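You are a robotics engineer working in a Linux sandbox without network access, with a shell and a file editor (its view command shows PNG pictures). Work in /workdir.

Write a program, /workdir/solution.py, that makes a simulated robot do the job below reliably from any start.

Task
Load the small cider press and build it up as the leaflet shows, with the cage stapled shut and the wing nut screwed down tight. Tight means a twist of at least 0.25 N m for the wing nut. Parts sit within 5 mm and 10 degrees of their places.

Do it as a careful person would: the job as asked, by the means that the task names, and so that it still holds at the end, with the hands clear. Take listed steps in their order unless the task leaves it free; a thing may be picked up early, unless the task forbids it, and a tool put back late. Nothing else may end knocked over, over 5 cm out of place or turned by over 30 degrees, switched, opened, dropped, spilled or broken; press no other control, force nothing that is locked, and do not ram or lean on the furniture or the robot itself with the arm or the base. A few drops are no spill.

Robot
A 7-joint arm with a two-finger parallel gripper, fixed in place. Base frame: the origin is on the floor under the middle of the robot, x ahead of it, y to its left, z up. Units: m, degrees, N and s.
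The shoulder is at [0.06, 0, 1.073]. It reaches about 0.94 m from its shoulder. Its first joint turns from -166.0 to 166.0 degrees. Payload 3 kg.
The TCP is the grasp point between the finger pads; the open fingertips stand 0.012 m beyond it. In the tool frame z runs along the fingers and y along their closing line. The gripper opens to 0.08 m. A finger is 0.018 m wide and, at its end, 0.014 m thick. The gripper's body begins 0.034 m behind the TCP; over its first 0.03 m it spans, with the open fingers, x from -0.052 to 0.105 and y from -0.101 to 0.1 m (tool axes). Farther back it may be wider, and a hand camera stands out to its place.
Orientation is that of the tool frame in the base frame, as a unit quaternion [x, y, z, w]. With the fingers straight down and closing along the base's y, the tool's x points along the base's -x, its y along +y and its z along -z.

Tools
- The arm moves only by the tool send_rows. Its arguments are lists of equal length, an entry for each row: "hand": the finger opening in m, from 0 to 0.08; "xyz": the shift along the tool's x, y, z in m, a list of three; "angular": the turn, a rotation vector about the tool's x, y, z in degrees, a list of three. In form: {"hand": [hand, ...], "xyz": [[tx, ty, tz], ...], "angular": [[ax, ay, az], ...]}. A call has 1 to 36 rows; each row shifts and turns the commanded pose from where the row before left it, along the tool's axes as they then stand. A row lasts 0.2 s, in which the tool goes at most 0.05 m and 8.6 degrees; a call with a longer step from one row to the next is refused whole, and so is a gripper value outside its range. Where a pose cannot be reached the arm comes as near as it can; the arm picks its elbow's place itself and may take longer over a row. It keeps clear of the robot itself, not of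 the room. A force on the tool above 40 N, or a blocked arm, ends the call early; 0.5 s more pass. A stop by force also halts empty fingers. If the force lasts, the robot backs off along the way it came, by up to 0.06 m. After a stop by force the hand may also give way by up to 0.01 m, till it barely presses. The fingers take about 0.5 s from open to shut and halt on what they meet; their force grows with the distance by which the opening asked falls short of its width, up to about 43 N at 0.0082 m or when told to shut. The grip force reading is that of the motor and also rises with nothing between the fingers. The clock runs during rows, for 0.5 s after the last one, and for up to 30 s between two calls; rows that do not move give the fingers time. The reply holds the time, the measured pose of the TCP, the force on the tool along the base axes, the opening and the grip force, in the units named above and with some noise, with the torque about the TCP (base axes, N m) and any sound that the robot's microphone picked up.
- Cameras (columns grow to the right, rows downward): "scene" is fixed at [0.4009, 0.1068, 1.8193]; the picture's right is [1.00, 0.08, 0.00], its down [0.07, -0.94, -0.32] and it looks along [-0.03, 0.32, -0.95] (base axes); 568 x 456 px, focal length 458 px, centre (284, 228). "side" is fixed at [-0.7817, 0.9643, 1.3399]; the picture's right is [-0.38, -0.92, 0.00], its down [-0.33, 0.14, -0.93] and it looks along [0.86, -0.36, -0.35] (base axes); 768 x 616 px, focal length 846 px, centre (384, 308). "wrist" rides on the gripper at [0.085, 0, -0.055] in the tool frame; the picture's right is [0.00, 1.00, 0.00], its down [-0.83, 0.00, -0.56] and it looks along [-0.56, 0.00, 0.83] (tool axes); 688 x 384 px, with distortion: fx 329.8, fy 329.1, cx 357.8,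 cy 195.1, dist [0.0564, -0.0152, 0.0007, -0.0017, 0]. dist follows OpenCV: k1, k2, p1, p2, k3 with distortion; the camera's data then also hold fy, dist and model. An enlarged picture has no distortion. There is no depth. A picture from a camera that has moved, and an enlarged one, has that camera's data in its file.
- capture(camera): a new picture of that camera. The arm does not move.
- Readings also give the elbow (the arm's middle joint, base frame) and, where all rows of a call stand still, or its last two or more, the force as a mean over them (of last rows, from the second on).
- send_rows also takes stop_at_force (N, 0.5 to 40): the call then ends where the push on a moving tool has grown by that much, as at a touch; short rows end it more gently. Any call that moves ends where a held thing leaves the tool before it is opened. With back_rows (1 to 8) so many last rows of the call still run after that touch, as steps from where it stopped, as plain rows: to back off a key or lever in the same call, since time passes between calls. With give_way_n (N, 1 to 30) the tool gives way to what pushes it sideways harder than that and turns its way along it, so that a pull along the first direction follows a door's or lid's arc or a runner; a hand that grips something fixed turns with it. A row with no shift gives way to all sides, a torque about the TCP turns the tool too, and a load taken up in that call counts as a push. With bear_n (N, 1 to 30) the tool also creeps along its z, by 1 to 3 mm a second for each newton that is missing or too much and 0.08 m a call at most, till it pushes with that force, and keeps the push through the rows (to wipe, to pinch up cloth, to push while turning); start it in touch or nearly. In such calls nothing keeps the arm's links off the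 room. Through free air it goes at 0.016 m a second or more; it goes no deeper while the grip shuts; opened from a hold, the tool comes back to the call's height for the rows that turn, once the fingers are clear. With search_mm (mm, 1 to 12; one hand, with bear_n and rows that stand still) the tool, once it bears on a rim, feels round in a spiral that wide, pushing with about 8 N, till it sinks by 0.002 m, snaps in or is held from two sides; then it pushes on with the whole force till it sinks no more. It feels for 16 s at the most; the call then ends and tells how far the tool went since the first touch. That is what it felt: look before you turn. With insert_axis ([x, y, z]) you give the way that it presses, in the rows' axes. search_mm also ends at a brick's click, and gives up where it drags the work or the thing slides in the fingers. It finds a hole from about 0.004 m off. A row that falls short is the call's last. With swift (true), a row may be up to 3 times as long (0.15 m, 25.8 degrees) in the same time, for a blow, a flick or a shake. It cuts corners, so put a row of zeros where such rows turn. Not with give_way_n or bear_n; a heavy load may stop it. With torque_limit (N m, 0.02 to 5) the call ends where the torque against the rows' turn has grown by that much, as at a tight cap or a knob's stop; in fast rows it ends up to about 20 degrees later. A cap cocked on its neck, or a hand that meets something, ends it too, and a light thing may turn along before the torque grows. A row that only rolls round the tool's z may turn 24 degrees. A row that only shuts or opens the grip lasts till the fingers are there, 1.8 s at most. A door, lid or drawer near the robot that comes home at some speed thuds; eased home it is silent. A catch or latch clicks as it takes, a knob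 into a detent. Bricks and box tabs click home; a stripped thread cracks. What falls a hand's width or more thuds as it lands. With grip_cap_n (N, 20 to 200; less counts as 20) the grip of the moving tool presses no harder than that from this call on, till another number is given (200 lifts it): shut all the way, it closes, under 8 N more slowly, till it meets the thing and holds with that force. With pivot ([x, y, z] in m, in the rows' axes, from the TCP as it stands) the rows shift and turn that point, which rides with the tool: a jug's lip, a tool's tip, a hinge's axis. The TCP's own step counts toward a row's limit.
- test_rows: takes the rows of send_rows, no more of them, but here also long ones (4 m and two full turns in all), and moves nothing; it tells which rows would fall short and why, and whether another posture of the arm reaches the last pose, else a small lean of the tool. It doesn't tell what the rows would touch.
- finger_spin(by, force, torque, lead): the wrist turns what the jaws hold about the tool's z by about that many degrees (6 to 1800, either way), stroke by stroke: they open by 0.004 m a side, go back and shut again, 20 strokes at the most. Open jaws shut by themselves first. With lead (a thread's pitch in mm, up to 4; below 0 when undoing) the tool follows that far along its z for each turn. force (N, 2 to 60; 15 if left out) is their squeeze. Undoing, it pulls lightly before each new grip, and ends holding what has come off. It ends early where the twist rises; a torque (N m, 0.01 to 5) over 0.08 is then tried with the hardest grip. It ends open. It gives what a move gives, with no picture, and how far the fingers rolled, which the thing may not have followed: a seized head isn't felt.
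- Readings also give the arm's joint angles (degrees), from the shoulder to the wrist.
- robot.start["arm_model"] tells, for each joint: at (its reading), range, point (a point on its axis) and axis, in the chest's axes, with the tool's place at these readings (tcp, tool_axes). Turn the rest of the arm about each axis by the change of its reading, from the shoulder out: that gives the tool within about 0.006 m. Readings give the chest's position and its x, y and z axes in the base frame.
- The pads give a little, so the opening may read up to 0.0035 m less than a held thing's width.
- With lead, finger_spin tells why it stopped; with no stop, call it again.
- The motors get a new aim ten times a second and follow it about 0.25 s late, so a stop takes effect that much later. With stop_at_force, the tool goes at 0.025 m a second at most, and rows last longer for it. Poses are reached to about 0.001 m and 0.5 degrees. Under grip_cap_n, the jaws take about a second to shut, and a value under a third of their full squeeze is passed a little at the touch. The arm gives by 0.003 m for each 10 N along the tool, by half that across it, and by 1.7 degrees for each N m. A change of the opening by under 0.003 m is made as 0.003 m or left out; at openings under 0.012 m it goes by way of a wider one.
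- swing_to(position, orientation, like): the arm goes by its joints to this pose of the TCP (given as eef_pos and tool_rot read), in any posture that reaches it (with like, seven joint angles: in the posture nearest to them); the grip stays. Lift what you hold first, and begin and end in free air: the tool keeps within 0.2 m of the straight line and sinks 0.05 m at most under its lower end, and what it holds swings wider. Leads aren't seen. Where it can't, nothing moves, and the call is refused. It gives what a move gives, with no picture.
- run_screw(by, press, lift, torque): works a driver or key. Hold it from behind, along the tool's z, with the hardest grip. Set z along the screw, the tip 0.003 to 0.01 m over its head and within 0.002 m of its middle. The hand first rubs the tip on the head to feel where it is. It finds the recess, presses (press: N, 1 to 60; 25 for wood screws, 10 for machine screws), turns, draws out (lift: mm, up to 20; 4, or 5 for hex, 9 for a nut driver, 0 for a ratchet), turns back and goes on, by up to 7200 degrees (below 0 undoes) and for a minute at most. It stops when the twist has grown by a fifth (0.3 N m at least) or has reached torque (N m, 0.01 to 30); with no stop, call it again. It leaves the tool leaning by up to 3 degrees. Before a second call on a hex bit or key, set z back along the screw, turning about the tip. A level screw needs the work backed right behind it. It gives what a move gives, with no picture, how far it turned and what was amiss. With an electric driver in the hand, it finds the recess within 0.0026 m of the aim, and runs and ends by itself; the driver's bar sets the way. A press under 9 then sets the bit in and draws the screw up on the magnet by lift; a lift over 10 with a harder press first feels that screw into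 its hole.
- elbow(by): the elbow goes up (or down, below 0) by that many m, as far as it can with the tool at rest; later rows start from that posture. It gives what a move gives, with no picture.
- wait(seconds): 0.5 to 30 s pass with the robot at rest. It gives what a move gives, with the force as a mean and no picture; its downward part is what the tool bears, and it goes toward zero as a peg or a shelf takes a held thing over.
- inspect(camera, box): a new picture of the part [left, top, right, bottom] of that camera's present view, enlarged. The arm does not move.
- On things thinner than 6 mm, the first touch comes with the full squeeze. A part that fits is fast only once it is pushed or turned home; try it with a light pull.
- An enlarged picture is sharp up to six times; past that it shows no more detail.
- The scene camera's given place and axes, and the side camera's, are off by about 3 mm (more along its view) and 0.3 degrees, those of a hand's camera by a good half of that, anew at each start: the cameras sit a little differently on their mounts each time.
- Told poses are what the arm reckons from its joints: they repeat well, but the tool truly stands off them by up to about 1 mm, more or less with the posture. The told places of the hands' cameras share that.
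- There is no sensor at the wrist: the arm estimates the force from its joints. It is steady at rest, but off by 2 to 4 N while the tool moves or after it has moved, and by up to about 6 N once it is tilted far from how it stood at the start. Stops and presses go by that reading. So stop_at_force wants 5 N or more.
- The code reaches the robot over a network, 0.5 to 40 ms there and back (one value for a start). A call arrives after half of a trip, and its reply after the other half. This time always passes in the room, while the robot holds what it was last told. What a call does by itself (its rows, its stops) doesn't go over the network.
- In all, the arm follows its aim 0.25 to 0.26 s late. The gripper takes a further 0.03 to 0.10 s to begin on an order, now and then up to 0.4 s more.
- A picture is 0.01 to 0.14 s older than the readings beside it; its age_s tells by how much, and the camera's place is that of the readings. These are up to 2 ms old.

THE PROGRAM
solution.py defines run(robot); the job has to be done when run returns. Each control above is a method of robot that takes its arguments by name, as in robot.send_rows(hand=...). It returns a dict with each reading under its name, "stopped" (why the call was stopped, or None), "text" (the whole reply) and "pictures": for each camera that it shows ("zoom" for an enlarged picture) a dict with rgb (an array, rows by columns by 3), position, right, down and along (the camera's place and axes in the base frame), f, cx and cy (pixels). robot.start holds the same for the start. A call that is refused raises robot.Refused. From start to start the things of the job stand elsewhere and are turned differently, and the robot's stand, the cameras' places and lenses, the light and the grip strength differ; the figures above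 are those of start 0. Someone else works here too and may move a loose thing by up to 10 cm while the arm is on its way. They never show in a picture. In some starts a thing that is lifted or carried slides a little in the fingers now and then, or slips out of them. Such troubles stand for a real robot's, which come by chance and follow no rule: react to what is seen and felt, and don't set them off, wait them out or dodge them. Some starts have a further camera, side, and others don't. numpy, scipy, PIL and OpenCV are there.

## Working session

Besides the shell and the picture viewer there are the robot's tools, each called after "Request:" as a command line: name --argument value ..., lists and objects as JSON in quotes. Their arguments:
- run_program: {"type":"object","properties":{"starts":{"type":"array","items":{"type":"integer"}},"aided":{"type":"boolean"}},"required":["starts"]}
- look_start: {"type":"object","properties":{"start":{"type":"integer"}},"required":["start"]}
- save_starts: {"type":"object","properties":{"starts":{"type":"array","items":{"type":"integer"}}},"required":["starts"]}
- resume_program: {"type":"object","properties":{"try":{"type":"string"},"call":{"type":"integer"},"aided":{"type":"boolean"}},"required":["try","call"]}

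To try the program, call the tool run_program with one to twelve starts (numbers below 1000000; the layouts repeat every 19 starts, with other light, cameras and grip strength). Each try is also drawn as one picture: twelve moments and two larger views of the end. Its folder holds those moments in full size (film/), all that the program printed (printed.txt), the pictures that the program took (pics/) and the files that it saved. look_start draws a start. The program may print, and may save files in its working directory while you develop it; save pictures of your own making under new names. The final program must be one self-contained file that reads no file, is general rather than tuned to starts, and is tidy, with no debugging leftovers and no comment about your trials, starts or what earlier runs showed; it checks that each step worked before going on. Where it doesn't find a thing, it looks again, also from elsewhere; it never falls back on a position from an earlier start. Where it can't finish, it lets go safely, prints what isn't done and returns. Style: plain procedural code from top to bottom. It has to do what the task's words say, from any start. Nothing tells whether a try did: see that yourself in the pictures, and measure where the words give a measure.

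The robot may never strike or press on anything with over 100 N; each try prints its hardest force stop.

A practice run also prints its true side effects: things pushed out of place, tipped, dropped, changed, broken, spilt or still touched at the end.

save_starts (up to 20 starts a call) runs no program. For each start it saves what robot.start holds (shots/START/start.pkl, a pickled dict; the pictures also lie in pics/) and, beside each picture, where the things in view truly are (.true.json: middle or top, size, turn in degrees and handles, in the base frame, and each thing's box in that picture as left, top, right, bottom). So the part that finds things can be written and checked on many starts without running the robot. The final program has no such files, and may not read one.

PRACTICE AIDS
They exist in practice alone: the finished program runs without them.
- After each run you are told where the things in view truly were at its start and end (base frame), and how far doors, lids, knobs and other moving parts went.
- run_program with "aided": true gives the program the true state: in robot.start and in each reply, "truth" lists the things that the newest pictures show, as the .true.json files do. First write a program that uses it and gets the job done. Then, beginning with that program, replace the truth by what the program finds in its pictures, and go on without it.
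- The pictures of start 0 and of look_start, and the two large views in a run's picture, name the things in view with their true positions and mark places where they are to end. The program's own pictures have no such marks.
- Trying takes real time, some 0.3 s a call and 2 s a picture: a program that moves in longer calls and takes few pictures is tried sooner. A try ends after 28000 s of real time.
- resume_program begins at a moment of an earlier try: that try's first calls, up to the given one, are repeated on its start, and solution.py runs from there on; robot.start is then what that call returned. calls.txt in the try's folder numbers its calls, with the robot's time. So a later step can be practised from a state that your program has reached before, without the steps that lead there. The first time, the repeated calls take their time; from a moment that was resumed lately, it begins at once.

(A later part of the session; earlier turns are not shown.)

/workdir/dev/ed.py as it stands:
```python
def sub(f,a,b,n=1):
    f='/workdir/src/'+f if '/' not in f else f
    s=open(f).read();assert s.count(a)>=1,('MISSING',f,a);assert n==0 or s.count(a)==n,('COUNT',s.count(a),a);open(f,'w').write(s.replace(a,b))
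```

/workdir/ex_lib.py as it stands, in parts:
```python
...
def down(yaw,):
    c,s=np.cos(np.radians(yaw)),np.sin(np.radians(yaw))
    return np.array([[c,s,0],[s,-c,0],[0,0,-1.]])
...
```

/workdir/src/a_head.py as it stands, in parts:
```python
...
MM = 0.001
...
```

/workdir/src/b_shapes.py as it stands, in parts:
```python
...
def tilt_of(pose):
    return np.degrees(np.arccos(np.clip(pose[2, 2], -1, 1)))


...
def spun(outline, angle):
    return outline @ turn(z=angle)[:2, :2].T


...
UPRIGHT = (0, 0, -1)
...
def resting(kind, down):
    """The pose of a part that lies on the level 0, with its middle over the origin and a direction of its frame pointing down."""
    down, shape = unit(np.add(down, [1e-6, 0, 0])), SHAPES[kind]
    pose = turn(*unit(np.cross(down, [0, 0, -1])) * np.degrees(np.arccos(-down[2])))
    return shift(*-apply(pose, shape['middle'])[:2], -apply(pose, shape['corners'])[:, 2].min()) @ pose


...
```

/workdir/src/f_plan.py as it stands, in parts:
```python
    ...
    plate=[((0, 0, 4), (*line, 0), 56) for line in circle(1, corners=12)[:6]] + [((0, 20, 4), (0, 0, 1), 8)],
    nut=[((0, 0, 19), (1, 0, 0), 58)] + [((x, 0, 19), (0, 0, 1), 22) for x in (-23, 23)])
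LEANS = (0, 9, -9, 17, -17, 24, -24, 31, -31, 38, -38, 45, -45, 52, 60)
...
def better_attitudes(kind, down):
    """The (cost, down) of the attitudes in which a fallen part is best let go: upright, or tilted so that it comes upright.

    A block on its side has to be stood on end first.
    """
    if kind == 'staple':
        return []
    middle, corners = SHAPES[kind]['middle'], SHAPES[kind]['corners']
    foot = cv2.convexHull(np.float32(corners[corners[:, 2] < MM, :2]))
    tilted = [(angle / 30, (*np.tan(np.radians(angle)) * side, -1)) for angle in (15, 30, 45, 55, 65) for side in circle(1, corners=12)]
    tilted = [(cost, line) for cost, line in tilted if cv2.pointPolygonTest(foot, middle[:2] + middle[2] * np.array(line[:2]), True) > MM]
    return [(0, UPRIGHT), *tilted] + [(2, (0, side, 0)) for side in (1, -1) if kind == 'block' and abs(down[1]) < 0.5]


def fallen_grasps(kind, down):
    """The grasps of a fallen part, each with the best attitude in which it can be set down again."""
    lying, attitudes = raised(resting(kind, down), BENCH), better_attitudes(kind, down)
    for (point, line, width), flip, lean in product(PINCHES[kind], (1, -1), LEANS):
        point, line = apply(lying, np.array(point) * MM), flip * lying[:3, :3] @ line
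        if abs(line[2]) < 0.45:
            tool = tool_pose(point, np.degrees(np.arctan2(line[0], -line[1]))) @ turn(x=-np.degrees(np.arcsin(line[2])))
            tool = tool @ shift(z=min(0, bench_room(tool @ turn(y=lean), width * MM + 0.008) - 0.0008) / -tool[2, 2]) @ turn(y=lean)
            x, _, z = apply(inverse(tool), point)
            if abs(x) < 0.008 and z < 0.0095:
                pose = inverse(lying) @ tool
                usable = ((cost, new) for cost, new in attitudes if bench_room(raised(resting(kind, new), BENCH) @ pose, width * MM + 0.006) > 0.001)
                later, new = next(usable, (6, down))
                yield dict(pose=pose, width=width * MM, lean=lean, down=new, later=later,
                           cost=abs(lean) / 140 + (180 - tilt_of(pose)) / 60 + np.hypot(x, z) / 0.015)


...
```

```bash
cd /workdir && cat src/g_look.py src/h_handle.py
```

```text
# ---------------------------------------------------------------- looking

LOOSE = ('plate', 'bundle', 'bundle', 'holder', 'board', 'board', 'cage', 'cage', 'block', 'block', 'nut', 'staple', 'staple')


def require(done, what):
    if not done:
        raise RuntimeError(what)


def scene_aim(w):
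    lens = w['lens']['scene']
    return lens['position'] + lens['along'] * (BENCH - lens['position'][2]) / lens['along'][2]


def park(w):
    """Take the arm out of the scene camera's view of the bench."""
    middle = bearing(w['chain'], scene_aim(w))[0]
    azimuth = middle - 100 * (1 if middle > 0 else -1)
    return travel(w, tool_pose(apply(shift(*w['chain']['points'][0]) @ turn(z=azimuth), [0.42, 0, 0.08]), azimuth + 180))


def look_at(w, point, distance, choices):
    """Aim the wrist camera at a point, by the first of some (yaw from the robot's line, lean) that it can reach."""
    for yaw, lean in choices:
        tool = tool_pose([0, 0, 0], bearing(w['chain'], point)[0] + yaw, lean)
        tool[:3, 3] = point - apply(tool @ w['mount'], [0, 0, distance])
        if posture(w['chain'], tool) is not None and clearance(gripper(tool, 0.08), obstacles_of(w)) > 0.017 and travel(w, tool):
            return True
    return False


def staples_in(holder):
    return [holder @ shift(0, y * MM, 26 * MM) for y in (-28, 28)]


def measure_press(w):
    """Look at the press from three sides, to place it exactly and to learn how the wrist camera sits."""
    shape, press, views = SHAPES['press'], w['press']['pose'], []
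    for yaw in (90, 180, 270):
        if look_at(w, apply(press, [0, 0, 0.08]), 0.33, [(yaw, 15), (yaw, 0), (yaw + 0.3 * (180 - yaw), 0)]):
            views.append(wrist_view(w, apply(press, shape['corners'])))
    require(len(views) > 1, 'the press cannot be looked at')
    press = match_edges(views[1], shape, [press], shifts_within(0.018, MM))[0]
    w['mount_error']['wrist'], press = calibrate(views, press)
    require(min(edge_support(view, shape, press) for view in views) > 0.5, 'the press is not where it was seen')
    correction = shift(*(press - w['press']['pose'])[:3, 3])
    told = camera_pose(w['lens']['scene'])
    w['mount_error']['scene'] = inverse(told) @ correction @ told
    for thing in w['things']:
        thing['pose'] = correction @ thing['pose']
    w['press']['pose'] = press


def bench_view(w):
    park(w)
    return scene_view(w, scene_aim(w) + level(circle(0.62), 0))


def survey(w):
    """Find the press, the leaflet and the parts."""
    for _ in range(3):
        view = bench_view(w)
        press = find_press(view, w['chain'], scene_aim(w), 0.5)
        if press is not None:
            break
    require(press is not None, 'the press is not to be seen')
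    w['press'] = dict(kind='press', pose=press)
    w['things'] = [w['press'], dict(kind='leaflet', pose=find_leaflet(view, press)[1])]
    find_missing(w, view, press[:3, 3], 0.62, 0.3, False)
    w['bench'] = cv2.convexHull(np.float32(np.vstack([apply(pose, shape['corners']) for shape, pose in obstacles_of(w)])[:, :2]))
    measure_press(w)


def others_in_view(w, thing):
    """All that may hide a thing, with what the hand holds."""
    return obstacles_of(w, [thing]) + (carried(w, w['tool'])[3:] if thing is not w['held'] else [])


def refit(w, view, thing, reach=0.008):
    """Place a thing anew if the picture shows it near its last place. Returns how well it does, or 0."""
    shape, others = SHAPES[thing['kind']], others_in_view(w, thing)
    centre = shift(*middle_of(thing))
    turned = [centre @ turn(z=angle) @ inverse(centre) @ thing['pose'] for angle in (-6, -3, 0, 3, 6)]
    poses = [thing['pose'], *match_edges(view, shape, turned, shifts_within(reach, max(MM, reach / 14)), others, 2)]
    poses = [fit(view, shape, pose, others) for pose in poses]
    mark, pose = max(((edge_support(view, shape, pose, others), pose) for pose in poses), key=lambda f: f[0])
    if mark < 0.45:
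        return 0
    thing['pose'] = pose
    return mark


def find_near(w, view, thing):
    """Place a loose thing by a wrist picture, also if it has been moved. One that isn't in it is marked as lost."""
    last = thing['pose']
    mark = refit(w, view, thing, 0.008 if in_press(w, thing) else 0.025)
    if mark < 0.7 and on_bench(w, thing):
        others = others_in_view(w, thing)
        found, pose = search(view, thing['kind'], apply(last, SHAPES[thing['kind']]['middle']), 0.14, others, [down_of(thing)])
        if found > max(0.5, 1.1 * evidence(view, thing['kind'], thing['pose'], others)):
            thing['pose'], mark = pose, found
    if thing['kind'] == 'plate':
        thing['pose'] = thing['pose'] @ turn(z=-yaw_of(inverse(last) @ thing['pose']) * (abs(last[2, 2]) > 0.9))
    thing['lost'] = mark < 0.5
    return not thing['lost']


def missing_kinds(w):
    kinds = list(LOOSE)
    for thing in w['things']:
        if thing['kind'] in kinds:
            kinds.remove(thing['kind'])
    return kinds


def find_missing(w, view, centre, reach, least=0.5, fallen_too=True):
    """Add the missing things that a picture shows: on the bench about a centre, in the staples' holder, or in the press."""
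    w['things'] += find_parts(view, [kind for kind in missing_kinds(w) if kind != 'staple'], centre, reach, obstacles_of(w), least, fallen_too)
    seats = [('staple', pose) for holder in loose(w, ['holder']) for pose in staples_in(holder['pose'])]
    if view['camera'] == 'wrist':
        seats += [(kind, place) for kind in [k for k in ORDER if free_places(w, k)][:1] for place in free_places(w, kind)]
    for kind, seat in seats:
        thing = dict(kind=kind, pose=seat)
        taken = any(np.linalg.norm(middle_of(other) - middle_of(thing)) < 0.012 for other in loose(w, [kind]))
        if kind in missing_kinds(w) and not taken and refit(w, view, thing, 0.005) > 0.65:
            w['things'].append(dict(thing, placed=in_press(w, thing) and sits_at(thing, seat)))
    if fallen_too:
        w['things'] += find_parts(view, [kind for kind in missing_kinds(w) if kind == 'staple'], centre, reach, obstacles_of(w), least, True)


def look_over(w, point, yaw, least=0.5):
    """Look for the missing things about a point with the wrist camera."""
    if missing_kinds(w) and look_at(w, point, 0.3, product((yaw, yaw + 40, yaw - 40), (15, 0, -15))):
        find_missing(w, wrist_view(w), point, 0.2, least)


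def look_round(w):
    """Look for what is lost or missing: where it was, then with the scene camera, then all over the bench."""
    lost = [thing for thing in w['things'] if thing.get('lost')]
    if 'staple' in missing_kinds(w) + [thing['kind'] for thing in lost]:
        lost += loose(w, ['holder']) + loose(w, ['staple'])
    rise(w, max(0.01, BENCH + 0.16 - w['aim'][2, 3]))
    w['things'] = [thing for thing in w['things'] if not any(thing is other for other in lost)]
    for yaw, thing in product((180, 270, 90), lost[:2]):
        look_over(w, middle_of(thing), yaw)
    for yaw, least in ((180, 0.5), (90, 0.3)):
        if missing_kinds(w):
            find_missing(w, bench_view(w), w['press']['pose'][:3, 3], 0.62, least)
        for x, y in product((0, 0.3, -0.3), (0, -0.2, 0.2)):
            look_over(w, apply(w['press']['pose'], [x, y, 0]), yaw, least + 0.1 * (least < 0.5))
    require(not missing_kinds(w), f"not found: {', '.join(missing_kinds(w))}")


def see_hold(w, view):
    """Find how the held part sits in the fingers. Returns whether the picture shows it there.

    Its distance from the camera is the least sure, so that is left as it was unless it has clearly changed.
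    """
    held, tool = w['held'], view['tool']
    shape, last = SHAPES[held['kind']], tool @ held['in_hand']
    poses = [last]
    for _ in range(2):
        poses = [fit_motion(view, [(shape, pose)], tool, (5, 0.7, 5, 1.5, 8, 2)) @ pose for pose in poses]
        mark, best = max(((edge_support(view, shape, pose), pose) for pose in poses), key=lambda f: f[0] - apart(f[1], last)[1] / 150)
        if mark > 0.7:
            break
        slides = shifts_within(0.012, 1.5 * MM)[:, [0, 2, 1]] @ tool[:3, :3].T
        poses = [best, *match_edges(view, shape, [tool @ turn(y=angle) @ held['in_hand'] for angle in range(-24, 25, 4)], slides, count=4),
                 *match_edges(view, shape, [last], slides)]
    steady = fit_motion(view, [(shape, last)], tool @ turn(y=-50), (5, 0.7, 0.03, 1.5, 8, 2)) @ last
    if apart(steady @ inverse(held['in_hand']), tool)[0] < 0.0018 and edge_support(view, shape, steady) > mark - 0.15:
        best = steady
    if mark > 0.4:
        held['in_hand'] = inverse(tool) @ best
    return mark > 0.4


def see_press(w, view, kind=None):
    """Move the press, with all that is in it, to where this picture shows it: the arm's own error differs with its posture.

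    Then the parts of a kind in it, if one is given, are placed one by one.
    """
    group = [thing for thing in w['things'] if thing is w['press'] or thing.get('placed')]
    motion = fit_motion(view, [body(thing) for thing in group], w['press']['pose'], (0.5, 0.5, 0.01, 0.01, 0.01, 0.01),
                        carried(w, w['tool'])[3:], (1.5, 1, 0.7, 0.5))
    for thing in group:
        thing['pose'] = motion @ thing['pose']
    for thing in group:
        if thing['kind'] == kind:
            thing['pose'] = fit(view, *body(thing), others_in_view(w, thing), (0.5, 0.5, 0.01, 0.01, 0.01, 0.5), (1.5, 1, 0.7, 0.5))


def sits_at(thing, place):
    middle = apply(place, SHAPES[thing['kind']]['middle'])
    turned = abs(wrap(yaw_of(thing['pose']) - yaw_of(place))) * (thing['kind'] != 'plate')
    most, angle = dict(bundle=(0.0055, 6), cage=(0.003, 2)).get(thing['kind'], (0.0036, 6))  # a bundle has yet to be pushed home
    return np.linalg.norm(middle_of(thing) - middle) < most and turned < angle


# ---------------------------------------------------------------- picking up and setting down

GRIP = dict(bundle=25)
RESTS_ON = dict(staple='cage', board='cage', block='board')
NUDGES = [(0, 0, 0), (0, 0, 0), (0, 1.5, 0), (0, -1.5, 0), (1.8, 0, 0), (-1.8, 0, 0)]
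DOWN_WITHIN = dict(bundle=2, cage=1.5, staple=3.3, board=2, block=2.5, plate=3.3, nut=3.3)  # mm above its place, at the first try


def rise(w, height):
    """Go straight up, with care while the fingers are still beside something."""
    top = raised(w['aim'], height)
    return move(w, [raised(w['aim'], min(height, 0.025))], 0.006, stop_at_force=15) and (height <= 0.025 or move(w, [top], 0.02))


def holding(w):
    """Whether the fingers still hold their part. If they don't, it is taken as lost below them."""
    thing = w['held']
    if thing and w['width'] < 0.4 * thing['grasp']['width']:
        pose = w['tool'] @ thing['in_hand']
        thing.update(pose=shift(*pose[:2, 3], BENCH) @ turn(z=yaw_of(pose)), lost=True)
        w.update(held=None, dropped=True)
        set_fingers(w, 0.03)
    return w['held'] is not None


def reach_for(w, pick):
    """Bring the open fingers round a part, looking twice on the way. Returns False if it has moved or something is in the way."""
    thing, planned = pick['thing'], tool_for(pick)
    if not travel(w, raised(planned, 0.07)):
        pick['grasp']['cost'] += 2
        return False
    set_fingers(w, pick['opening'])
    for height in (0.028, 0):
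        if not find_near(w, wrist_view(w), thing):
            return False
        distance, angle = apart(planned, tool_for(pick))
        if distance > 0.007 or angle > 7:
            return False
        if not move(w, [raised(tool_for(pick), max(height, 0.022)), raised(tool_for(pick), height)], 0.005, stop_at_force=12):
            pick['grasp']['cost'] += 2
            return False
    settle(w)
    return True


def roll_block(block):
    """Take a block to lie a quarter turn further round: its 18 and 20 mm sides look alike, but the fingers tell them apart."""
    x, y, z = down_of(block)
    rest = resting('block', (0, np.sign(y), 0) if abs(y) > 0.5 else UPRIGHT if abs(x) > 0.5 else (1, 0, 0))
    angle = yaw_of(block['pose'] @ inverse(rest)) + 90 if abs(y) > 0.5 else yaw_of(block['pose'] @ turn(z=90)) - 90
    block['pose'] = shift(*middle_of(block)[:2], BENCH) @ turn(z=angle) @ rest


def pick_up(w, pick):
    """Grip a part and lift it. Returns False, with empty fingers, if that fails."""
    thing, grasp = pick['thing'], pick['grasp']
    if reach_for(w, pick):
        set_fingers(w, 0, grip_cap_n=GRIP.get(thing['kind'], 200))
        if thing['kind'] == 'block' and w['dropped'] and (w['width'] > 0.0184) != (grasp['width'] > 0.019) and w['width'] > 0.015:
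            roll_block(thing)
        elif abs(w['width'] - grasp['width']) < 0.005:
            thing.update(in_hand=inverse(w['tool']) @ gripped(thing, grasp, pick['skew']), grasp=grasp, placed=False)
            thing['in_hand'][1, 3] = inverse(grasp['pose'])[1, 3]
            w['held'] = thing
            way = [shift(*pick['aside'] * share) @ raised(w['aim'], 0.003) for share in (0, 1)]
            move(w, way + [raised(way[-1], 0.03)], 0.006)
            if holding(w):
                see_hold(w, wrist_view(w))
            return holding(w)
        else:
            grasp['cost'] += 1
        set_fingers(w, pick['opening'])
    rise(w, max(0.005, tool_for(pick)[2, 3] + 0.07 - w['aim'][2, 3]))
    return False


def adapted(w, kind, goal):
    """A part's goal in the press, made to suit the parts that it rests on as they were seen."""
    poses = [inverse(goal) @ thing['pose'] for thing in w['things'] if thing['kind'] == RESTS_ON.get(kind) and thing.get('placed')]
    if kind in ('staple', 'block'):
        x, y = (EYE_X, EYE_Y) if kind == 'staple' else (PLACES['block'][0], 25)
        ends = [min(apply(pose, np.array([[-x, y, 0], [x, y, 0]]) * MM), key=lambda p: abs(p[0])) for pose in poses]
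        low, high = sorted(ends, key=lambda p: p[1])
        middle, (across, along, _) = (low + high) / 2, high - low
        return goal @ shift(middle[0], middle[1] * (kind == 'staple')) @ turn(z=-np.degrees(np.arctan2(across, along)))
    if kind == 'board':
        cage = min(poses, key=lambda pose: abs(yaw_of(pose)))
        return goal @ shift(0.7 * cage[0, 3], 0.5 * cage[1, 3] + 0.5 * MM)
    return set_down_pose(w, kind, goal)


def lower(w, goal_now, way, at_press):
    """Carry the held part along a way in, to the pose that goal_now gives, till it bears.

    Where it bears too soon, it is lifted, looked at and tried again a little
    to one side. Returns whether it got all the way down.
    """
    thing = w['held']

    def tool_at(offset, nudge=(0, 0, 0)):
        goal = goal_now()
        return shift(*turn(z=yaw_of(goal))[:3, :3] @ np.add(offset, nudge) * MM) @ goal @ inverse(thing['in_hand'])

    for attempt, nudge in enumerate(NUDGES):
        for _ in range(3):
            if not (travel(w, tool_at(way[0])) and holding(w)):
                return False
            view = wrist_view(w)
            if not see_hold(w, view):
                return False
            if at_press:
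                see_press(w, view, RESTS_ON.get(thing['kind']))
            distance, angle = apart(w['aim'], tool_at(way[0]))
            if distance < 0.006 and angle < 6:
                break
        top = tool_at(way[0])
        if clearance([(HAND, tool_at((0, 0, 0)))], obstacles_of(w)) < 0.001:
            return False
        if move(w, [tool_at(offset, nudge) for offset in way], 0.004, stop_at_force=10):
            settle(w)
            move(w, [tool_at((*way[-1][:2], -3), nudge)], 0.0025, stop_at_force=8)
        if not holding(w):
            return False
        above = (w['tool'] - tool_at((0, 0, 0)))[2, 3]
        print(thing['kind'], 'down', round(above / MM, 1))
        if above < (DOWN_WITHIN[thing['kind']] + 0.3 * attempt + 3 * (not at_press)) * MM:
            if at_press and thing['kind'] == 'cage':
                move(w, [tool_at((0, 0, max(above, 0) / MM + 0.4))], 0.001, stop_at_force=8)
            return True
        move(w, [raised(w['aim'], 0.004), top], 0.005, stop_at_force=15)
    return False


def let_go(w):
    """Open the fingers a little and take the hand up."""
    thing = w['held']
    thing['pose'], w['held'] = w['tool'] @ thing['in_hand'], None
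    set_fingers(w, release_opening(w['width']))
    rise(w, 0.07)


def put_on_bench(w, spot):
    """Set the held part down at a pose outside the press. Returns whether the hand is empty."""
    thing = w['held']
    if lower(w, lambda: spot, WAYS_IN['staple'] if thing['kind'] == 'staple' else [(0, 0, 22), (0, 0, 6)], False):
        let_go(w)
        thing.update(pose=spot, lost=5 < tilt_of(spot) < 70)
        if not thing['lost']:
            find_near(w, wrist_view(w), thing)
    return not holding(w)


def present_grasp(w):
    return dict(w['held']['grasp'], pose=inverse(w['held']['in_hand']))


def put_in_press(w):
    """Put the held part into a free place and see that it sits there. Returns whether the hand is empty."""
    thing, kind, grasp = w['held'], w['held']['kind'], w['held']['grasp']
    distance, angle = apart(grasp['pose'], inverse(thing['in_hand']))
    held_by = grasp if distance < 0.003 and angle < 4.5 else present_grasp(w)
    goal = best_goal(w, thing, held_by, free_places(w, kind), state_of(w['chain'], w['aim'], w['joints']))[1]
    if goal is None:
        return False
    place = inverse(w['press']['pose']) @ goal
    if not lower(w, lambda: adapted(w, kind, w['press']['pose'] @ place), WAYS_IN[kind], True):
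        grasp['cost'] += 1
        return not holding(w)
    let_go(w)
    if kind == 'nut':
        screw_down(w, thing)
        return True
    thing.update(pose=adapted(w, kind, w['press']['pose'] @ place), placed=True)
    view = wrist_view(w)
    see_press(w, view)
    thing['lost'] = refit(w, view, thing) < 0.6
    thing['placed'] = not thing['lost'] and sits_at(thing, w['press']['pose'] @ place)
    error = inverse(w['press']['pose'] @ place) @ thing['pose']
    print(kind, thing['placed'], (error[:3, 3] / MM).round(1), round(yaw_of(error), 1))
    return True


# ---------------------------------------------------------------- the wing nut

PITCH, NUT_SEAT = 1.75 * MM, (FLOOR + 135) * MM
TWIST = 0.6  # as the arm reads it; well over what is asked, since the reading is rough
LEAD = 30  # the fingers take the hub this far round towards the wings, which they push once the hub slips


def see_nut(w, nut):
    """Open the fingers wide of the wings and place the nut on the spindle. Returns how far it stands above the plate."""
    set_fingers(w, 0.068)
    view = wrist_view(w)
    see_press(w, view)
    on_spindle = shift(*w['press']['pose'][:2, 3], nut['pose'][2, 3])
    poses = [on_spindle @ turn(z=yaw_of(nut['pose']) + angle) for angle in range(-9, 40, 3)]
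    others = others_in_view(w, nut)
    pose = match_edges(view, SHAPES['nut'], poses, np.zeros((1, 3)), others)[0]
    nut['pose'] = fit(view, SHAPES['nut'], pose, others, (0.3, 0.3, 2, 0.01, 0.01, 15), SPREADS[1:])
    require(edge_support(view, *body(nut), others) > 0.4, 'the wing nut is not on the spindle')
    return nut['pose'][2, 3] - BENCH - NUT_SEAT


def grip_nut(w, nut):
    """Roll the open hand back round the nut, to where a stroke begins, and close it on the hub."""
    back = (w['joints'][6] + yaw_of(w['aim']) - yaw_of(nut['pose']) + LEAD - FIRST_ROLL + 45) % 180 + FIRST_ROLL - 45 - w['joints'][6]
    tool = tool_pose(apply(nut['pose'], [0, 0, 0.016]), yaw_of(w['aim']))
    send(w, [tool @ turn(z=angle) for angle in np.linspace(0, back, int(abs(back) / 22) + 2)])
    settle(w)
    set_fingers(w, 0)
    require(abs(w['width'] - 0.026) < 0.005, 'the wing nut cannot be gripped')


def tighten(w, idle):
    """Turn on in small steps, reading the twist at rest. Returns whether the nut is tight."""
    for _ in range(10):
        send(w, [w['aim'] @ turn(z=2.5)] * 3)
        if w['moment'][2] - idle > TWIST:
            return True
    return False


def screw_down(w, nut):
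    """Run the nut, which has been set on the spindle, down in half turns and tighten it."""
    point, idle, tight = apply(w['press']['pose'], [0, 0, (PLACES['nut'][1] + 16) * MM]), [0.0], False
    tool = tool_pose(point, bearing(w['chain'], point)[0] + 225)
    require(travel(w, raised(tool, 0.05)), 'the wing nut cannot be reached')
    set_fingers(w, 0.068)
    move(w, [tool], 0.008, stop_at_force=12)
    for _ in range(26):
        gap = see_nut(w, nut)
        if tight:
            break
        grip_nut(w, nut)
        in_hand, near = inverse(w['tool']) @ nut['pose'], gap < 0.0014
        start = raised(w['aim'], -0.001 if gap > 0.0095 else 0)  # a light push, for the thread to take
        angles = np.arange(0, LAST_ROLL - w['joints'][6], 5 if near else 15)[1:]
        if send(w, [start @ turn(z=angle) @ shift(z=PITCH * angle / 360) for angle in angles], torque_limit=0.45):
            idle.append(w['moment'][2])
        elif gap < 0.003:
            tight = tighten(w, np.median(idle))
        nut['pose'] = w['tool'] @ in_hand
    nut['placed'] = tight and gap < 0.002
    rise(w, 0.07)
    require(nut['placed'], 'the wing nut is not tight')
```

```bash
cd /workdir && cat src/i_run.py dev/trace.py dev/resume.py mk.sh rs.py lg.sh dev/load.py dev/t20.py
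```

```text
# ---------------------------------------------------------------- the job

def shift_part(w, pick, spot=None):
    """Pick a part up and put it into the press, or at a spot on the bench if one is given or the press won't take it."""
    thing, origin = pick['thing'], pick['thing']['pose']
    if not pick_up(w, pick) or (spot is None and put_in_press(w)):
        return
    thing['moves'] = thing.get('moves', 0) + 1
    if spot is not None and put_on_bench(w, spot):
        return
    spot = spot_on_bench(w, thing, present_grasp(w)) if on_bench(w, thing) or thing['kind'] != 'staple' else None
    require(put_on_bench(w, origin if spot is None else spot), f"a {thing['kind']} cannot be set down")


def move_aside(w, thing, most=np.inf):
    """Move a part to where it is better taken from, if there is a pick that costs no more than most. Returns whether there is."""
    pick = best_pick(w, thing, 1.5)
    spot = spot_on_bench(w, thing, pick['grasp']) if pick and pick['cost'] <= most else None
    if spot is not None:
        shift_part(w, pick, spot)
    return spot is not None


def next_step(w, kind):
    """Do one thing towards putting a part of this kind into the press."""
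    for thing in loose(w, ORDER[3:]) if kind in ORDER[:2] else []:
        near = np.linalg.norm((middle_of(thing) - w['press']['pose'][:3, 3])[:2]) < 0.33
        if near and not best_pick(built_up_to(w, thing['kind']), thing, 8) and move_aside(w, thing):
            return
    things, places = loose(w, [kind]), free_places(w, kind)
    pick = plan_direct(w, things, places, TIPS if kind == 'staple' else TIPS[:1])
    if pick and kind != 'staple' and pick['cost'] > 3 and not pick['thing'].get('moves'):
        needless = pick['cost'] - best_placings(w, pick['thing'], places)[0][0]
        if needless > 2.5 and move_aside(w, pick['thing'], needless - 2):
            return
    if pick:
        shift_part(w, pick)
    else:
        things.sort(key=lambda thing: thing.get('moves', 0))
        if not any(move_aside(w, thing) for thing in things if kind != 'staple' or fallen(thing)):
            w['doubts'] += 1
            require(w['doubts'] < 4, f'no {kind} can be reached')
            for thing in things:
                thing['lost'] = True


def build(w):
    for kind in ORDER:
        for _ in range(14):
            if missing_kinds(w) or any(thing.get('lost') for thing in w['things']):
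                look_round(w)
            if not free_places(w, kind):
                break
            next_step(w, kind)
        require(not free_places(w, kind), f'a {kind} is not in its place')


def new_world(robot):
    start = robot.start
    w = dict(robot=robot, chain=arm_chain(start), lens=start['pictures'], things=[], grasps={}, held=None, opening=0.08, doubts=0, dropped=False,
             mount_error=dict(scene=np.eye(4), wrist=np.eye(4)))
    read_arm(w, start)
    w.update(aim=w['tool'], mount=inverse(w['tool']) @ camera_pose(start['pictures']['wrist']))
    return w


def stand_clear(w):
    """Set down what the hand may still hold, and take the hand up."""
    if holding(w):
        spot = spot_on_bench(w, w['held'], present_grasp(w))
        if spot is None or not put_on_bench(w, spot):
            move(w, [raised(w['aim'], BENCH - w['aim'][2, 3])], 0.005, stop_at_force=8)
            set_fingers(w, release_opening(w['width']))
    elif w['opening'] == 0:
        set_fingers(w, release_opening(w['width']))
    rise(w, max(0.01, BENCH + 0.3 - w['aim'][2, 3]))


def run(robot):
    w = new_world(robot)
    try:
        survey(w)
        build(w)
        print('The press is built up and the wing nut is tight.')
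    except (RuntimeError, robot.Refused) as trouble:
        left = [kind for kind in ORDER if sum(thing['kind'] == kind and bool(thing.get('placed')) for thing in w['things']) < COUNTS[kind]]
        print(f"Not done: {trouble}. Still to be fitted: {', '.join(left)}.")
    stand_clear(w)


# ---- development trace (not part of the final program)
import pickle as _pk, time as _tm, os as _os, traceback as _tb
_log = open('log.txt', 'w', buffering=1); _T0 = _tm.time(); _S = dict(n=0, v=0, w=None, depth=0)
np.set_printoptions(precision=2, suppress=True, linewidth=200)
def _L(*a): print(f"[{_S['n']} {_tm.time() - _T0:.0f}s]", *a, file=_log)
_print = print
def print(*a, **k):
    if 'file' in k: return _print(*a, **k)
    _L('PRINT', *a)
    if a[0] not in ORDER: _print(*a, **k)
def _d(a, b):
    e = inverse(a) @ b; return f"{np.round(e[:3, 3] / MM, 1)} {np.round(rotation_of(e), 1)}"
class _Rob:
    def __init__(s, r): s.r = r; s.start = r.start; s.Refused = r.Refused
    def __getattr__(s, name):
        def f(**k):
            _S['n'] += 1; out = getattr(s.r, name)(**k)
            if name not in ('inspect', 'capture'):
                t = out['text']; extra = [l for l in t.split('\n') if l.split(':')[0] not in ('time_s', 'eef_pos', 'tool_rot', 'force', 'moment', 'grip_width', 'gripper_force', 'joint angles', 'elbow', 'chest position', 'chest axes', 'mean force', "joints allow a turn about the tool's z of")]
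                extra = [l.split('; the commanded')[0][:150] for l in extra if not l.startswith(('stops so far', 'hardest press'))]
                if extra: _L('  !', name, {a: b for a, b in k.items() if a not in ('hand', 'xyz', 'angular')}, extra)
                _S['t'] = out.get('time_s')
            return out
        return f
def _state(w): return {k: v for k, v in w.items() if k not in ('robot', 'grasps')}
def _wrap(name, before=None, after=None):
    g = globals()
    if name not in g: return
    f = g[name]
    def h(*a, **k):
        c = before(*a, **k) if before else None
        r = f(*a, **k)
        if after: after(r, c, *a, **k)
        return r
    g[name] = h
def _keep(r, c, w, *a, **k):
    _S['v'] += 1; r['id'] = _S['v']
    d = {k: v for k, v in r.items() if k not in ('log', 'hand', 'rgb')}; d['width'] = w['width']
    d['things'] = [dict(t) for t in w['things']]; d['held'] = [i for i, t in enumerate(w['things']) if t is w['held']]
    d['png'] = cv2.imencode('.png', r['rgb'])[1]; _pk.dump(d, open(f"v{_S['v']:03d}.pkl", 'wb'))
_wrap('wrist_view', None, _keep); _wrap('scene_view', None, _keep)
_wrap('refit', lambda w, v, t, *a, **k: t['pose'], lambda r, c, w, v, t, *a, **k: _L('refit', 'v%d' % v['id'], t['kind'], round(r, 2), _d(c, t['pose'])))
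_wrap('see_hold', lambda w, v: w['held']['in_hand'], lambda r, c, w, v: _L('hold', 'v%d' % v['id'], r, _d(np.eye(4), w['held']['in_hand'] @ inverse(c)), round(edge_support(v, SHAPES[w['held']['kind']], v['tool'] @ w['held']['in_hand']), 2), 'w', w['width']))
_wrap('see_press', lambda w, v, k=None: [(t, t['pose']) for t in w['things'] if t is w['press'] or (t['kind'] == k and t.get('placed'))], lambda r, c, w, v, k=None: _L('press', 'v%d' % v['id'], [_d(p, t['pose']) for t, p in c]))
_wrap('travel', None, lambda r, c, w, *a, **k: r or _pk.dump((_state(w), a), open(f"fail{_S['n']:03d}.pkl", 'wb')) or _L('travel failed', w['joints'], _d(a[0], w['tool'])))
def _snap(w, tag): _pk.dump(_state(w), open(f"w{_S['n']:03d}.pkl", 'wb')); _L('==', tag, 't', _S.get('t'))
_wrap('pick_up', lambda w, p: _snap(w, f"pick {p['thing']['kind']} {middle_of(p['thing']).round(3).tolist()} at {(p['grasp']['pose'][:3, 3] / MM).round()} lean {p['grasp']['lean']} skew {p['skew']} cost {p['cost']:.1f} aside {p['aside'] / MM}"))
_wrap('send', None, lambda r, c, w, poses, opening=None, **k: _L('  . %d rows' % len(poses), 'err', ((w['tool'] - poses[-1])[:3, 3] / MM).round(1), round(apart(w['tool'], poses[-1])[1], 1), 'z %.1f' % ((w['tool'][2, 3] - BENCH) / MM), 'F', w['force'], 'M', w['moment'], 'w', w['width'], 'q', w['joints'].round().astype(int)))
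_wrap('set_elbow', lambda w: (_S['n'], w['joints']), lambda r, c, w: _S['n'] > c[0] and _L('  . elbow', c[1].round().astype(int), w['joints'].round().astype(int), _d(w['aim'], w['tool'])))
_wrap('screw_down', lambda w, *a: _snap(w, 'screw'))
_wrap('see_nut', None, lambda r, c, w, nut: _L('nut gap', round(r / MM, 1), round(yaw_of(nut['pose']))))
_wrap('tighten', None, lambda r, c, w, idle: _L('tighten', r, idle))
_wrap('look_round', lambda w: _snap(w, 'look round %s' % [t['kind'] for t in w['things'] if t.get('lost')]))
_wrap('find_missing', lambda w, *a: len(w['things']), lambda r, c, w, v, *a: c > 2 and _L('found', 'v%d' % v['id'], [(t['kind'], middle_of(t).round(3).tolist(), round(yaw_of(t['pose'])), t.get('placed')) for t in w['things'][c:]]))
_wrap('put_on_bench', lambda w, spot: _L('== bench', spot[:2, 3]))
_wrap('measure_press', None, lambda r, c, w: _L('survey', [t['kind'][:2] for t in w['things']], 'mount', _d(np.eye(4), w['mount_error']['wrist'])))
_run = run
def run(robot):
    try: _run(_Rob(robot))
    except Exception: _L(_tb.format_exc()); raise
    _L('end', _S.get('t'))


# ---- development: go on from a saved state
def _resume(robot):
    import base64, zlib
    w = _pk.loads(zlib.decompress(base64.b64decode(_STATE))); w.update(robot=robot, grasps={}, doubts=0, dropped=True)
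    for lens in w['lens'].values(): lens['rgb'] = np.zeros(lens['rgb'], np.uint8)
    try: RESUME_AT(w)
    except RuntimeError as trouble: print('Not done:', trouble)
    stand_clear(w)
RESUME_AT = build
_run = _resume
#!/bin/sh
# mk.sh [extra dev files]: solution.py = src + trace + extras ; mk.sh final: src only
cd /workdir
if [ "$1" = final ]; then cat src/*.py > solution.py; else cat src/*.py dev/trace.py "$@" > solution.py; fi
python3 -m py_compile solution.py && wc -l solution.py
#!/usr/bin/env python3
# rs.py RUN CALL [extra files]: build solution.py that goes on from runs/RUN*/wCALL.pkl
import sys,glob,pickle,base64,zlib,os
w=pickle.load(open(sorted(glob.glob(f'/workdir/runs/{sys.argv[1]}*/w{int(sys.argv[2]):03d}.pkl'),key=len)[0],'rb'))
w['lens']={k:dict(v,rgb=getattr(v['rgb'],'shape',v['rgb'])) for k,v in w['lens'].items()}
open('/tmp/state.py','w').write('_STATE = %r\n_S["n"] = %d\n'%(base64.b64encode(zlib.compress(pickle.dumps(w))),int(sys.argv[2])))
os.system('/workdir/mk.sh /tmp/state.py dev/resume.py '+' '.join(sys.argv[3:]))
#!/bin/sh
# lg.sh RUNDIR... : short log
for d in "$@"; do echo "# $d"; grep -v "  \. \| press v\|refit v[0-9]* [a-z]* 0\.[789]\|hold v[0-9]* True.* 0\.[789][0-9]* w\|the force on the tool changed by\|! elbow" /workdir/runs/$d/log.txt | sed 's/ aside \[0. 0. 0.\]//; s/ skew (0, 0)//; s/PRINT //; s/^\[\([0-9]*\) [0-9]*s\]/\1/; s/ t [0-9.]*$//' | cut -c1-${W:-150}; done
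import glob,sys,pickle,json
for _f in sorted(glob.glob('/workdir/src/*.py')): exec(compile(open(_f).read(),_f,'exec'))
NAMES={'pulp bundle':('bundle',31),'cage half':('cage',34.4),'cage staple':('staple',0),'half-moon board':('board',31),'press block':('block',0),'pressure plate':('plate',0),'wing nut':('nut',0),'staple block':('holder',0)}
def from_truth(t):
    k,o=NAMES[t['name']]
    return dict(kind=k,pose=shift(t['centre'][0],t['centre'][1],t['foot_top_z'][0]+(0.021 if k=='staple' else 0))@turn(z=t['yaw'])@shift(y=-o*MM))
def truth(s):
    T={}
    for c in ['scene','wrist','side']:
        for t in json.load(open(f'/workdir/shots/{s}/pics/000_{c}.true.json'))['things']:T[(t['name'],tuple(t['centre']))]=t
    L=[from_truth(t) for t in T.values() if t['name']!='staple block']
    st=[t for t in L if t['kind']=='staple'];h=between(st[0]['pose'],st[1]['pose'],.5);h[2,3]=.74
    return L+[dict(kind='holder',pose=h)]
def start(s): return pickle.load(open(f'/workdir/shots/{s}/start.pkl','rb'))
def views(s):
    f=sorted(glob.glob(f'/workdir/runs/*_start{s}/views.pkl'))[-1];d=pickle.load(open(f,'rb'))
    for v in d['V'].values(): v['log']=cv2.GaussianBlur(np.log(v['rgb'].astype(np.float32)+15),(0,0),0.7)
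    return d
def save(name,ims,cols=3,scale=1):
    from PIL import Image
    ims=[cv2.resize(i,None,fx=scale,fy=scale,interpolation=cv2.INTER_AREA) if scale!=1 else i for i in ims]
    H=max(i.shape[0] for i in ims);W=max(i.shape[1] for i in ims);R=-(-len(ims)//cols);o=np.zeros((R*H,cols*W,3),np.uint8)
    for k,i in enumerate(ims):o[k//cols*H:k//cols*H+i.shape[0],k%cols*W:k%cols*W+i.shape[1]]=i
    Image.fromarray(o).save('/workdir/'+name)
def draw(view,bodies,im=None,col=(0,255,0),k=1,r=0):
    im=cv2.resize(view['rgb'],None,fx=k,fy=k,interpolation=cv2.INTER_CUBIC) if im is None else im
    for sh,p in bodies:
        px=seen_edges(view,sh,p,most=2000)[1]*k
        for x,y in px.astype(int): im[y:y+1+(k>1),x:x+1+(k>1)]=col
    return im
def world(s):
    FX=pickle.load(open('/workdir/dev/fixed.pkl','rb'))[s];st=start(s)
    P=dict(kind='press',pose=pickle.load(open('/workdir/dev/press.pkl','rb'))[s])
    w=dict(chain=arm_chain(st),held=None,grasps={},press=P,things=[P,dict(kind='leaflet',pose=FX['leaflet'])]+truth(s),opening=.08)
    w['bench']=cv2.convexHull(np.vstack([apply(t['pose'],SHAPES[t['kind']]['corners'])[:,:2] for t in w['things']]).astype(np.float32))
    read_arm(w,st);w['aim']=w['tool'];return w
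def vload(run,i):
    d=pickle.load(open(sorted(glob.glob(f'/workdir/runs/{run}*/v{i:03d}.pkl'),key=len)[0],'rb'));d['rgb']=cv2.imdecode(d['png'],1)
    d['log']=cv2.GaussianBlur(np.log(d['rgb'].astype(np.float32)+15),(0,0),0.7);d['hand']=fingers(d['tool'],d['width']) if 'tool' in d else []
    return d
def vbodies(v): return [(SHAPES[t['kind']],v['tool']@t['in_hand'] if i in v['held'] else t['pose']) for i,t in enumerate(v['things'])]
def vdraw(v,k=1):
    im=cv2.resize(v['rgb'],None,fx=k,fy=k,interpolation=cv2.INTER_CUBIC);B=vbodies(v)
    for i,(sh,p) in enumerate(B):
        for x,y in (seen_edges(v,sh,p,B[:i]+B[i+1:]+v['hand'],most=900)[1]*k).astype(int): im[y,x]=(0,255,0)
    return im
def show(run,ids,cols=3,over=True,k=1): save('a.png',[vdraw(vload(run,i),k) if over else vload(run,i)['rgb'] for i in ids],cols)
exec(open('/workdir/dev/load.py').read())
import time
np.set_printoptions(precision=2,suppress=True,linewidth=200)
w=world(0)
for kind in ORDER:
    for down in DOWNS[kind]:
        t0=time.time();G=grasps_of(w,dict(kind=kind,pose=resting(kind,down)))
        b=sorted(G,key=lambda g:g['later']+g['cost'])[:2]
        print(kind,down,len(G),f'{time.time()-t0:.1f}s',[(round(g['later'],1),np.round(unit(np.array(g['down'],float)),1).tolist(),g['lean'],round(180-tilt_of(g['pose'])),round(g['width']*1000),round(g['cost'],1)) for g in b],'min inpart',round(min([180-tilt_of(g['pose']) for g in G],default=-1)))
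```

```bash
cd /workdir && cat dev/ed.py && python3 - <<'E'
import sys; sys.path.insert(0,'dev')
from ed import sub
sub('src/f_plan.py',"nut=[((0, 0, 19), (1, 0, 0), 58)] + [((x, 0, 19), (0, 0, 1), 22) for x in (-23, 23)])",
 "nut=[((0, 0, 19), (*spun(np.array([1, 0]), a), 0), 58) for a in (0, 12, -12)] + [((x, 0, 19), (0, 0, 1), 22) for x in (-23, 23)])")
sub('src/f_plan.py',"""    if kind == 'staple':
        return []
""","""    if kind == 'staple':
        return []
    if kind == 'block':
        return [(0, UPRIGHT)] + [(2, (0, side, 0)) for side in (1, -1) if abs(down[1]) < 0.5]
""")
sub('src/f_plan.py',"""    tilted = [(cost, line) for cost, line in tilted if cv2.pointPolygonTest(foot, middle[:2] + middle[2] * np.array(line[:2]), True) > MM]
    return [(0, UPRIGHT), *tilted] + [(2, (0, side, 0)) for side in (1, -1) if kind == 'block' and abs(down[1]) < 0.5]
""","""    return [(0, UPRIGHT)] + [(cost, line) for cost, line in tilted
                             if cv2.pointPolygonTest(foot, middle[:2] + middle[2] * np.array(line[:2]), True) > MM]
""")
E
export OMP_NUM_THREADS=1 OPENBLAS_NUM_THREADS=1; python3 dev/t20.py; ls runs/027_start29/w1[5-9]*.pkl runs/027_start19/w2[4-9]*.pkl runs/023_start8/w3[5-9]*.pkl; grep -h "look round" runs/02[1-7]_*/log.txt
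```

```text
def sub(f,a,b,n=1):
    f='/workdir/src/'+f if '/' not in f else f
    s=open(f).read();assert s.count(a)>=1,('MISSING',f,a);assert n==0 or s.count(a)==n,('COUNT',s.count(a),a);open(f,'w').write(s.replace(a,b))
bundle (0, -1, 0) 0 0.0s [] min inpart -1
bundle (0, 1, 0) 0 0.0s [] min inpart -1
cage (0, 1, 0) 86 0.2s [(0, [0.0, 0.0, -1.0], -38, 52, 8, np.float64(1.1)), (0, [0.0, 0.0, -1.0], -38, 52, 8, np.float64(1.1))] min inpart 52
cage (0, -1, 0) 0 0.2s [] min inpart -1
staple (1, 0, 0) 18 0.0s [(6, [1.0, -0.0, -0.0], 45, 45, 28, np.float64(1.7)), (6, [1.0, -0.0, -0.0], 38, 52, 28, np.float64(1.8))] min inpart 45
staple (0, 1, 0) 22 0.0s [(6, [0.0, 1.0, -0.0], 45, 45, 10, np.float64(1.4)), (6, [0.0, 1.0, -0.0], 38, 52, 10, np.float64(1.5))] min inpart 45
board (0, 0, 1) 76 0.4s [(1.8, [0.8, 0.0, -0.6], -38, 142, 47, np.float64(2.6)), (1.8, [-0.8, 0.0, -0.6], -38, 142, 47, np.float64(2.6))] min inpart 128
board (0, 0.73, 0.68) 0 0.0s [] min inpart -1
board (0, -0.92, 0.4) 30 0.1s [(1.8, [-0.4, -0.7, -0.6], 0, 90, 12, np.float64(1.5)), (1.8, [-0.4, -0.7, -0.6], 0, 90, 12, np.float64(1.5))] min inpart 90
block (1, 0, 0) 62 0.0s [(2, [0.0, 1.0, 0.0], 0, 90, 20, np.float64(1.8)), (2, [0.0, -1.0, 0.0], 0, 90, 20, np.float64(1.8))] min inpart 90
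block (0, 1, 0) 80 0.1s [(6, [0.0, 1.0, -0.0], 60, 30, 18, np.float64(0.9)), (6, [0.0, 1.0, -0.0], 60, 30, 18, np.float64(0.9))] min inpart 30
plate (0, 0, 1) 156 0.9s [(6, [0.0, -0.0, 1.0], 45, 135, 56, np.float64(2.6)), (6, [0.0, -0.0, 1.0], 45, 135, 56, np.float64(2.6))] min inpart 128
plate (1, 0, 0) 28 0.3s [(1.0, [0.5, 0.0, -0.9], 52, 38, 56, np.float64(1.0)), (1.0, [0.5, 0.0, -0.9], 60, 30, 56, np.float64(1.1))] min inpart 30
nut (0.3, 1, 0) 31 0.2s [(0.5, [0.1, 0.2, -1.0], 45, 45, 58, np.float64(1.5)), (0.5, [0.1, 0.2, -1.0], 52, 38, 58, np.float64(1.6))] min inpart 38
nut (0, 1, 0) 46 0.2s [(0.5, [0.1, 0.2, -1.0], 45, 45, 58, np.float64(1.2)), (0.5, [0.1, 0.2, -1.0], -31, 59, 58, np.float64(1.4))] min inpart 38
nut (-0.3, 1, 0) 31 0.2s [(0.5, [0.0, 0.3, -1.0], 45, 45, 58, np.float64(1.5)), (0.5, [0.1, 0.2, -1.0], 52, 38, 58, np.float64(1.6))] min inpart 38
nut (0, 0.67, 0.74) 22 0.1s [(6, [0.0, 0.7, 0.7], 45, 93, 58, np.float64(2.2)), (6, [0.0, 0.7, 0.7], 38, 100, 58, np.float64(2.3))] min inpart 93
runs/023_start8/w355.pkl
runs/023_start8/w368.pkl
runs/027_start19/w242.pkl
runs/027_start19/w248.pkl
runs/027_start19/w260.pkl
runs/027_start19/w266.pkl
runs/027_start19/w288.pkl
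runs/027_start29/w155.pkl
runs/027_start29/w171.pkl
[16 65s] == look round [] t 37.1
[16 55s] == look round [] t 31.2
[17 55s] == look round [] t 34.8
[17 52s] == look round [] t 31.6
[27 75s] == look round ['bundle'] t 56.9
[210 407s] == look round ['block'] t 363.4
[154 324s] == look round ['cage'] t 241.3
[182 391s] == look round ['board'] t 303.3
[368 729s] == look round ['nut'] t 586.2
[260 487s] == look round ['block'] t 434.6
[171 274s] == look round ['staple'] t 248.9
```

```bash
cd /workdir && python3 - <<'E'
import sys; sys.path.insert(0,'dev')
from ed import sub
sub('src/f_plan.py',"""                yield dict(pose=pose, width=width * MM, lean=lean, down=new, later=later,
                           cost=abs(lean) / 140 + (180 - tilt_of(pose)) / 60 + np.hypot(x, z) / 0.015)""",
"""                last_lean = 180 - tilt_of(resting(kind, new) @ pose if later < 6 else pose)
                yield dict(pose=pose, width=width * MM, lean=lean, down=new, later=later,
                           cost=abs(lean) / 140 + last_lean / 60 + np.hypot(x, z) / 0.015)""")
E
export OMP_NUM_THREADS=1 OPENBLAS_NUM_THREADS=1; python3 dev/t20.py | grep "block\|nut\|board"; ./rs.py 027_start29 171
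```

```text
board (0, 0, 1) 76 0.4s [(1.8, [0.8, 0.0, -0.6], -38, 142, 47, np.float64(1.7)), (1.8, [-0.8, 0.0, -0.6], -38, 142, 47, np.float64(1.7))] min inpart 128
board (0, 0.73, 0.68) 0 0.0s [] min inpart -1
board (0, -0.92, 0.4) 30 0.1s [(1.8, [-0.4, -0.7, -0.6], 0, 90, 12, np.float64(0.7)), (1.8, [-0.4, -0.7, -0.6], 0, 90, 12, np.float64(0.7))] min inpart 90
block (1, 0, 0) 62 0.0s [(2, [0.0, 1.0, 0.0], 45, 90, 20, np.float64(1.5)), (2, [0.0, 1.0, 0.0], 45, 90, 20, np.float64(1.5))] min inpart 90
block (0, 1, 0) 80 0.1s [(6, [0.0, 1.0, -0.0], 60, 30, 18, np.float64(0.9)), (6, [0.0, 1.0, -0.0], 60, 30, 18, np.float64(0.9))] min inpart 30
nut (0.3, 1, 0) 31 0.2s [(0.5, [0.1, 0.2, -1.0], 45, 45, 58, np.float64(1.2)), (0.5, [0.1, 0.2, -1.0], 52, 38, 58, np.float64(1.4))] min inpart 38
nut (0, 1, 0) 46 0.2s [(0.5, [0.1, 0.2, -1.0], 45, 45, 58, np.float64(1.0)), (0.5, [0.1, 0.2, -1.0], -31, 59, 58, np.float64(1.2))] min inpart 38
nut (-0.3, 1, 0) 31 0.2s [(0.5, [0.0, 0.3, -1.0], 45, 45, 58, np.float64(1.2)), (0.5, [0.0, 0.3, -1.0], -24, 66, 58, np.float64(1.4))] min inpart 38
nut (0, 0.67, 0.74) 22 0.1s [(6, [0.0, 0.7, 0.7], 45, 93, 58, np.float64(2.2)), (6, [0.0, 0.7, 0.7], 38, 100, 58, np.float64(2.3))] min inpart 93
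1953 solution.py
```

Request:
resume_program --try "027_start29" --call 171

```text
start 29: the program ran to its end; ended at 771 s after 349 calls; force stops 0; side effects: none; picture: runs/028_start29/film.png
truly, at the start (base frame, m): pulp bundle middle [0.4, 0.383, 0.771], turned 67.0 degrees; cage half middle [0.359, 0.776, 0.786], turned -50.0 degrees; cage staple middle [0.174, 0.595, 0.767], turned -68.0 degrees; half-moon board middle [0.338, 0.477, 0.758], turned -155.0 degrees; press block middle [0.155, 0.711, 0.75], turned 104.0 degrees; pulp bundle middle [0.536, 0.246, 0.771], turned -125.0 degrees; cage half middle [0.793, 0.352, 0.786], turned 128.0 degrees; cage staple middle [0.226, 0.616, 0.767], turned -68.0 degrees; half-moon board middle [0.653, 0.326, 0.758], turned 145.0 degrees; press block middle [0.629, 0.154, 0.75], turned 118.0 degrees; pressure plate middle [0.708, 0.039, 0.75], turned -44.0 degrees; wing nut middle [0.789, 0.087, 0.755], turned -109.0 degrees
truly, at the end (base frame, m): pulp bundle middle [0.509, 0.438, 0.815], turned 134.0 degrees; cage half middle [0.554, 0.484, 0.83], turned -46.0 degrees; cage staple middle [0.582, 0.405, 0.871], turned -44.0 degrees; half-moon board middle [0.552, 0.483, 0.864], turned -45.0 degrees; press block middle [0.517, 0.474, 0.888], turned 138.0 degrees; pulp bundle middle [0.552, 0.482, 0.815], turned -45.0 degrees; cage half middle [0.506, 0.434, 0.83], turned 135.0 degrees; cage staple middle [0.477, 0.514, 0.871], turned 138.0 degrees; half-moon board middle [0.508, 0.436, 0.864], turned 135.0 degrees; press block middle [0.544, 0.447, 0.888], turned -42.0 degrees; pressure plate middle [0.529, 0.46, 0.908], turned -40.0 degrees; wing nut middle [0.53, 0.46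, 0.934], turned -116.0 degrees; leaflet middle [0.739, 0.712, 0.873], turned -49.0 degrees
```

```bash
cd /workdir; W=170 ./lg.sh 028_start29 | grep -v "nut gap"
```

```text
# 028_start29
171 == look round ['staple'] t None
175 refit v1 staple 0 [0. 0. 0.] [-0.  0. -0.]
175 found v1 [('staple', [0.197, 0.507, 0.745], -31, None)]
177 found v2 []
179 found v3 []
181 found v4 []
183 found v5 []
185 found v6 []
203 found v7 []
209 found v8 []
211 found v9 []
213 found v10 []
215 found v11 []
217 found v12 []
219 found v13 []
221 found v14 []
223 found v15 []
225 found v16 []
242 found v17 [('holder', [0.201, 0.605, 0.753], 112, None)]
242 == pick staple [0.197, 0.507, 0.745] at [-10.  -0.  15.] lean 9 cost 2.2
268 staple down 1.1
272 staple True [-0.5  1.6 -0. ] 2.4
272 == pick board [0.654, 0.326, 0.758] at [-19.  25.  32.] lean 17 cost 1.4
289 board down 0.5
293 board True [-1.   0.9  0. ] -0.1
293 == pick board [0.339, 0.477, 0.758] at [-19.  25.  32.] lean 17 cost 2.2
308 board down 29.6
313 board down 0.2
317 board True [-0.3  0.4  0. ] -0.2
317 == pick block [0.156, 0.711, 0.75] at [  0. -38.  20.] lean 0 cost 0.8
333 block down 0.4
337 block True [-0.1  0.4  0. ] 2.1
337 == pick block [0.629, 0.156, 0.75] at [  0. -38.  20.] lean 0 cost 0.8
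348   ! send_rows {} ['heard: thud', 'stopped in row 10: the held thing left the tool']
348 travel failed [ 27.2  26.    7.3 101.1  -4.5  54.1  -3.8] [  61.  -100.5  -32.1] [-0.1 -1.   7.3]
349 == look round ['block']
352 found v42 [('block', [0.583, 0.302, 0.75], 135, None)]
352 == pick block [0.583, 0.302, 0.75] at [ 0. 38. 20.] lean 0 cost 1.5
374 block down -0.2
378 block True [ 0.3 -0.1  0. ] 3.4
378 == pick plate [0.708, 0.041, 0.75] at [ 0.  0. 22.] lean 0 cost 0.1
396 plate down 0.2
400 refit v52 plate 0.66 [ 0.  -0.1  0. ] [0.  0.  0.2]
400 plate True [ 0.  -0.1  0. ] 0.2
400 == pick nut [0.789, 0.088, 0.755] at [ 0.  0. 16.] lean 0 cost 0.0
417 nut down 0.1
420 == screw
509   ! send_rows {'torque_limit': 0.45} ['stopped in row 32: the torque grew by the amount asked']
514 tighten True 0.02
520 end 771.1
```

```bash
cd /workdir && ./rs.py 027_start19 260
```

```text
1953 solution.py
```

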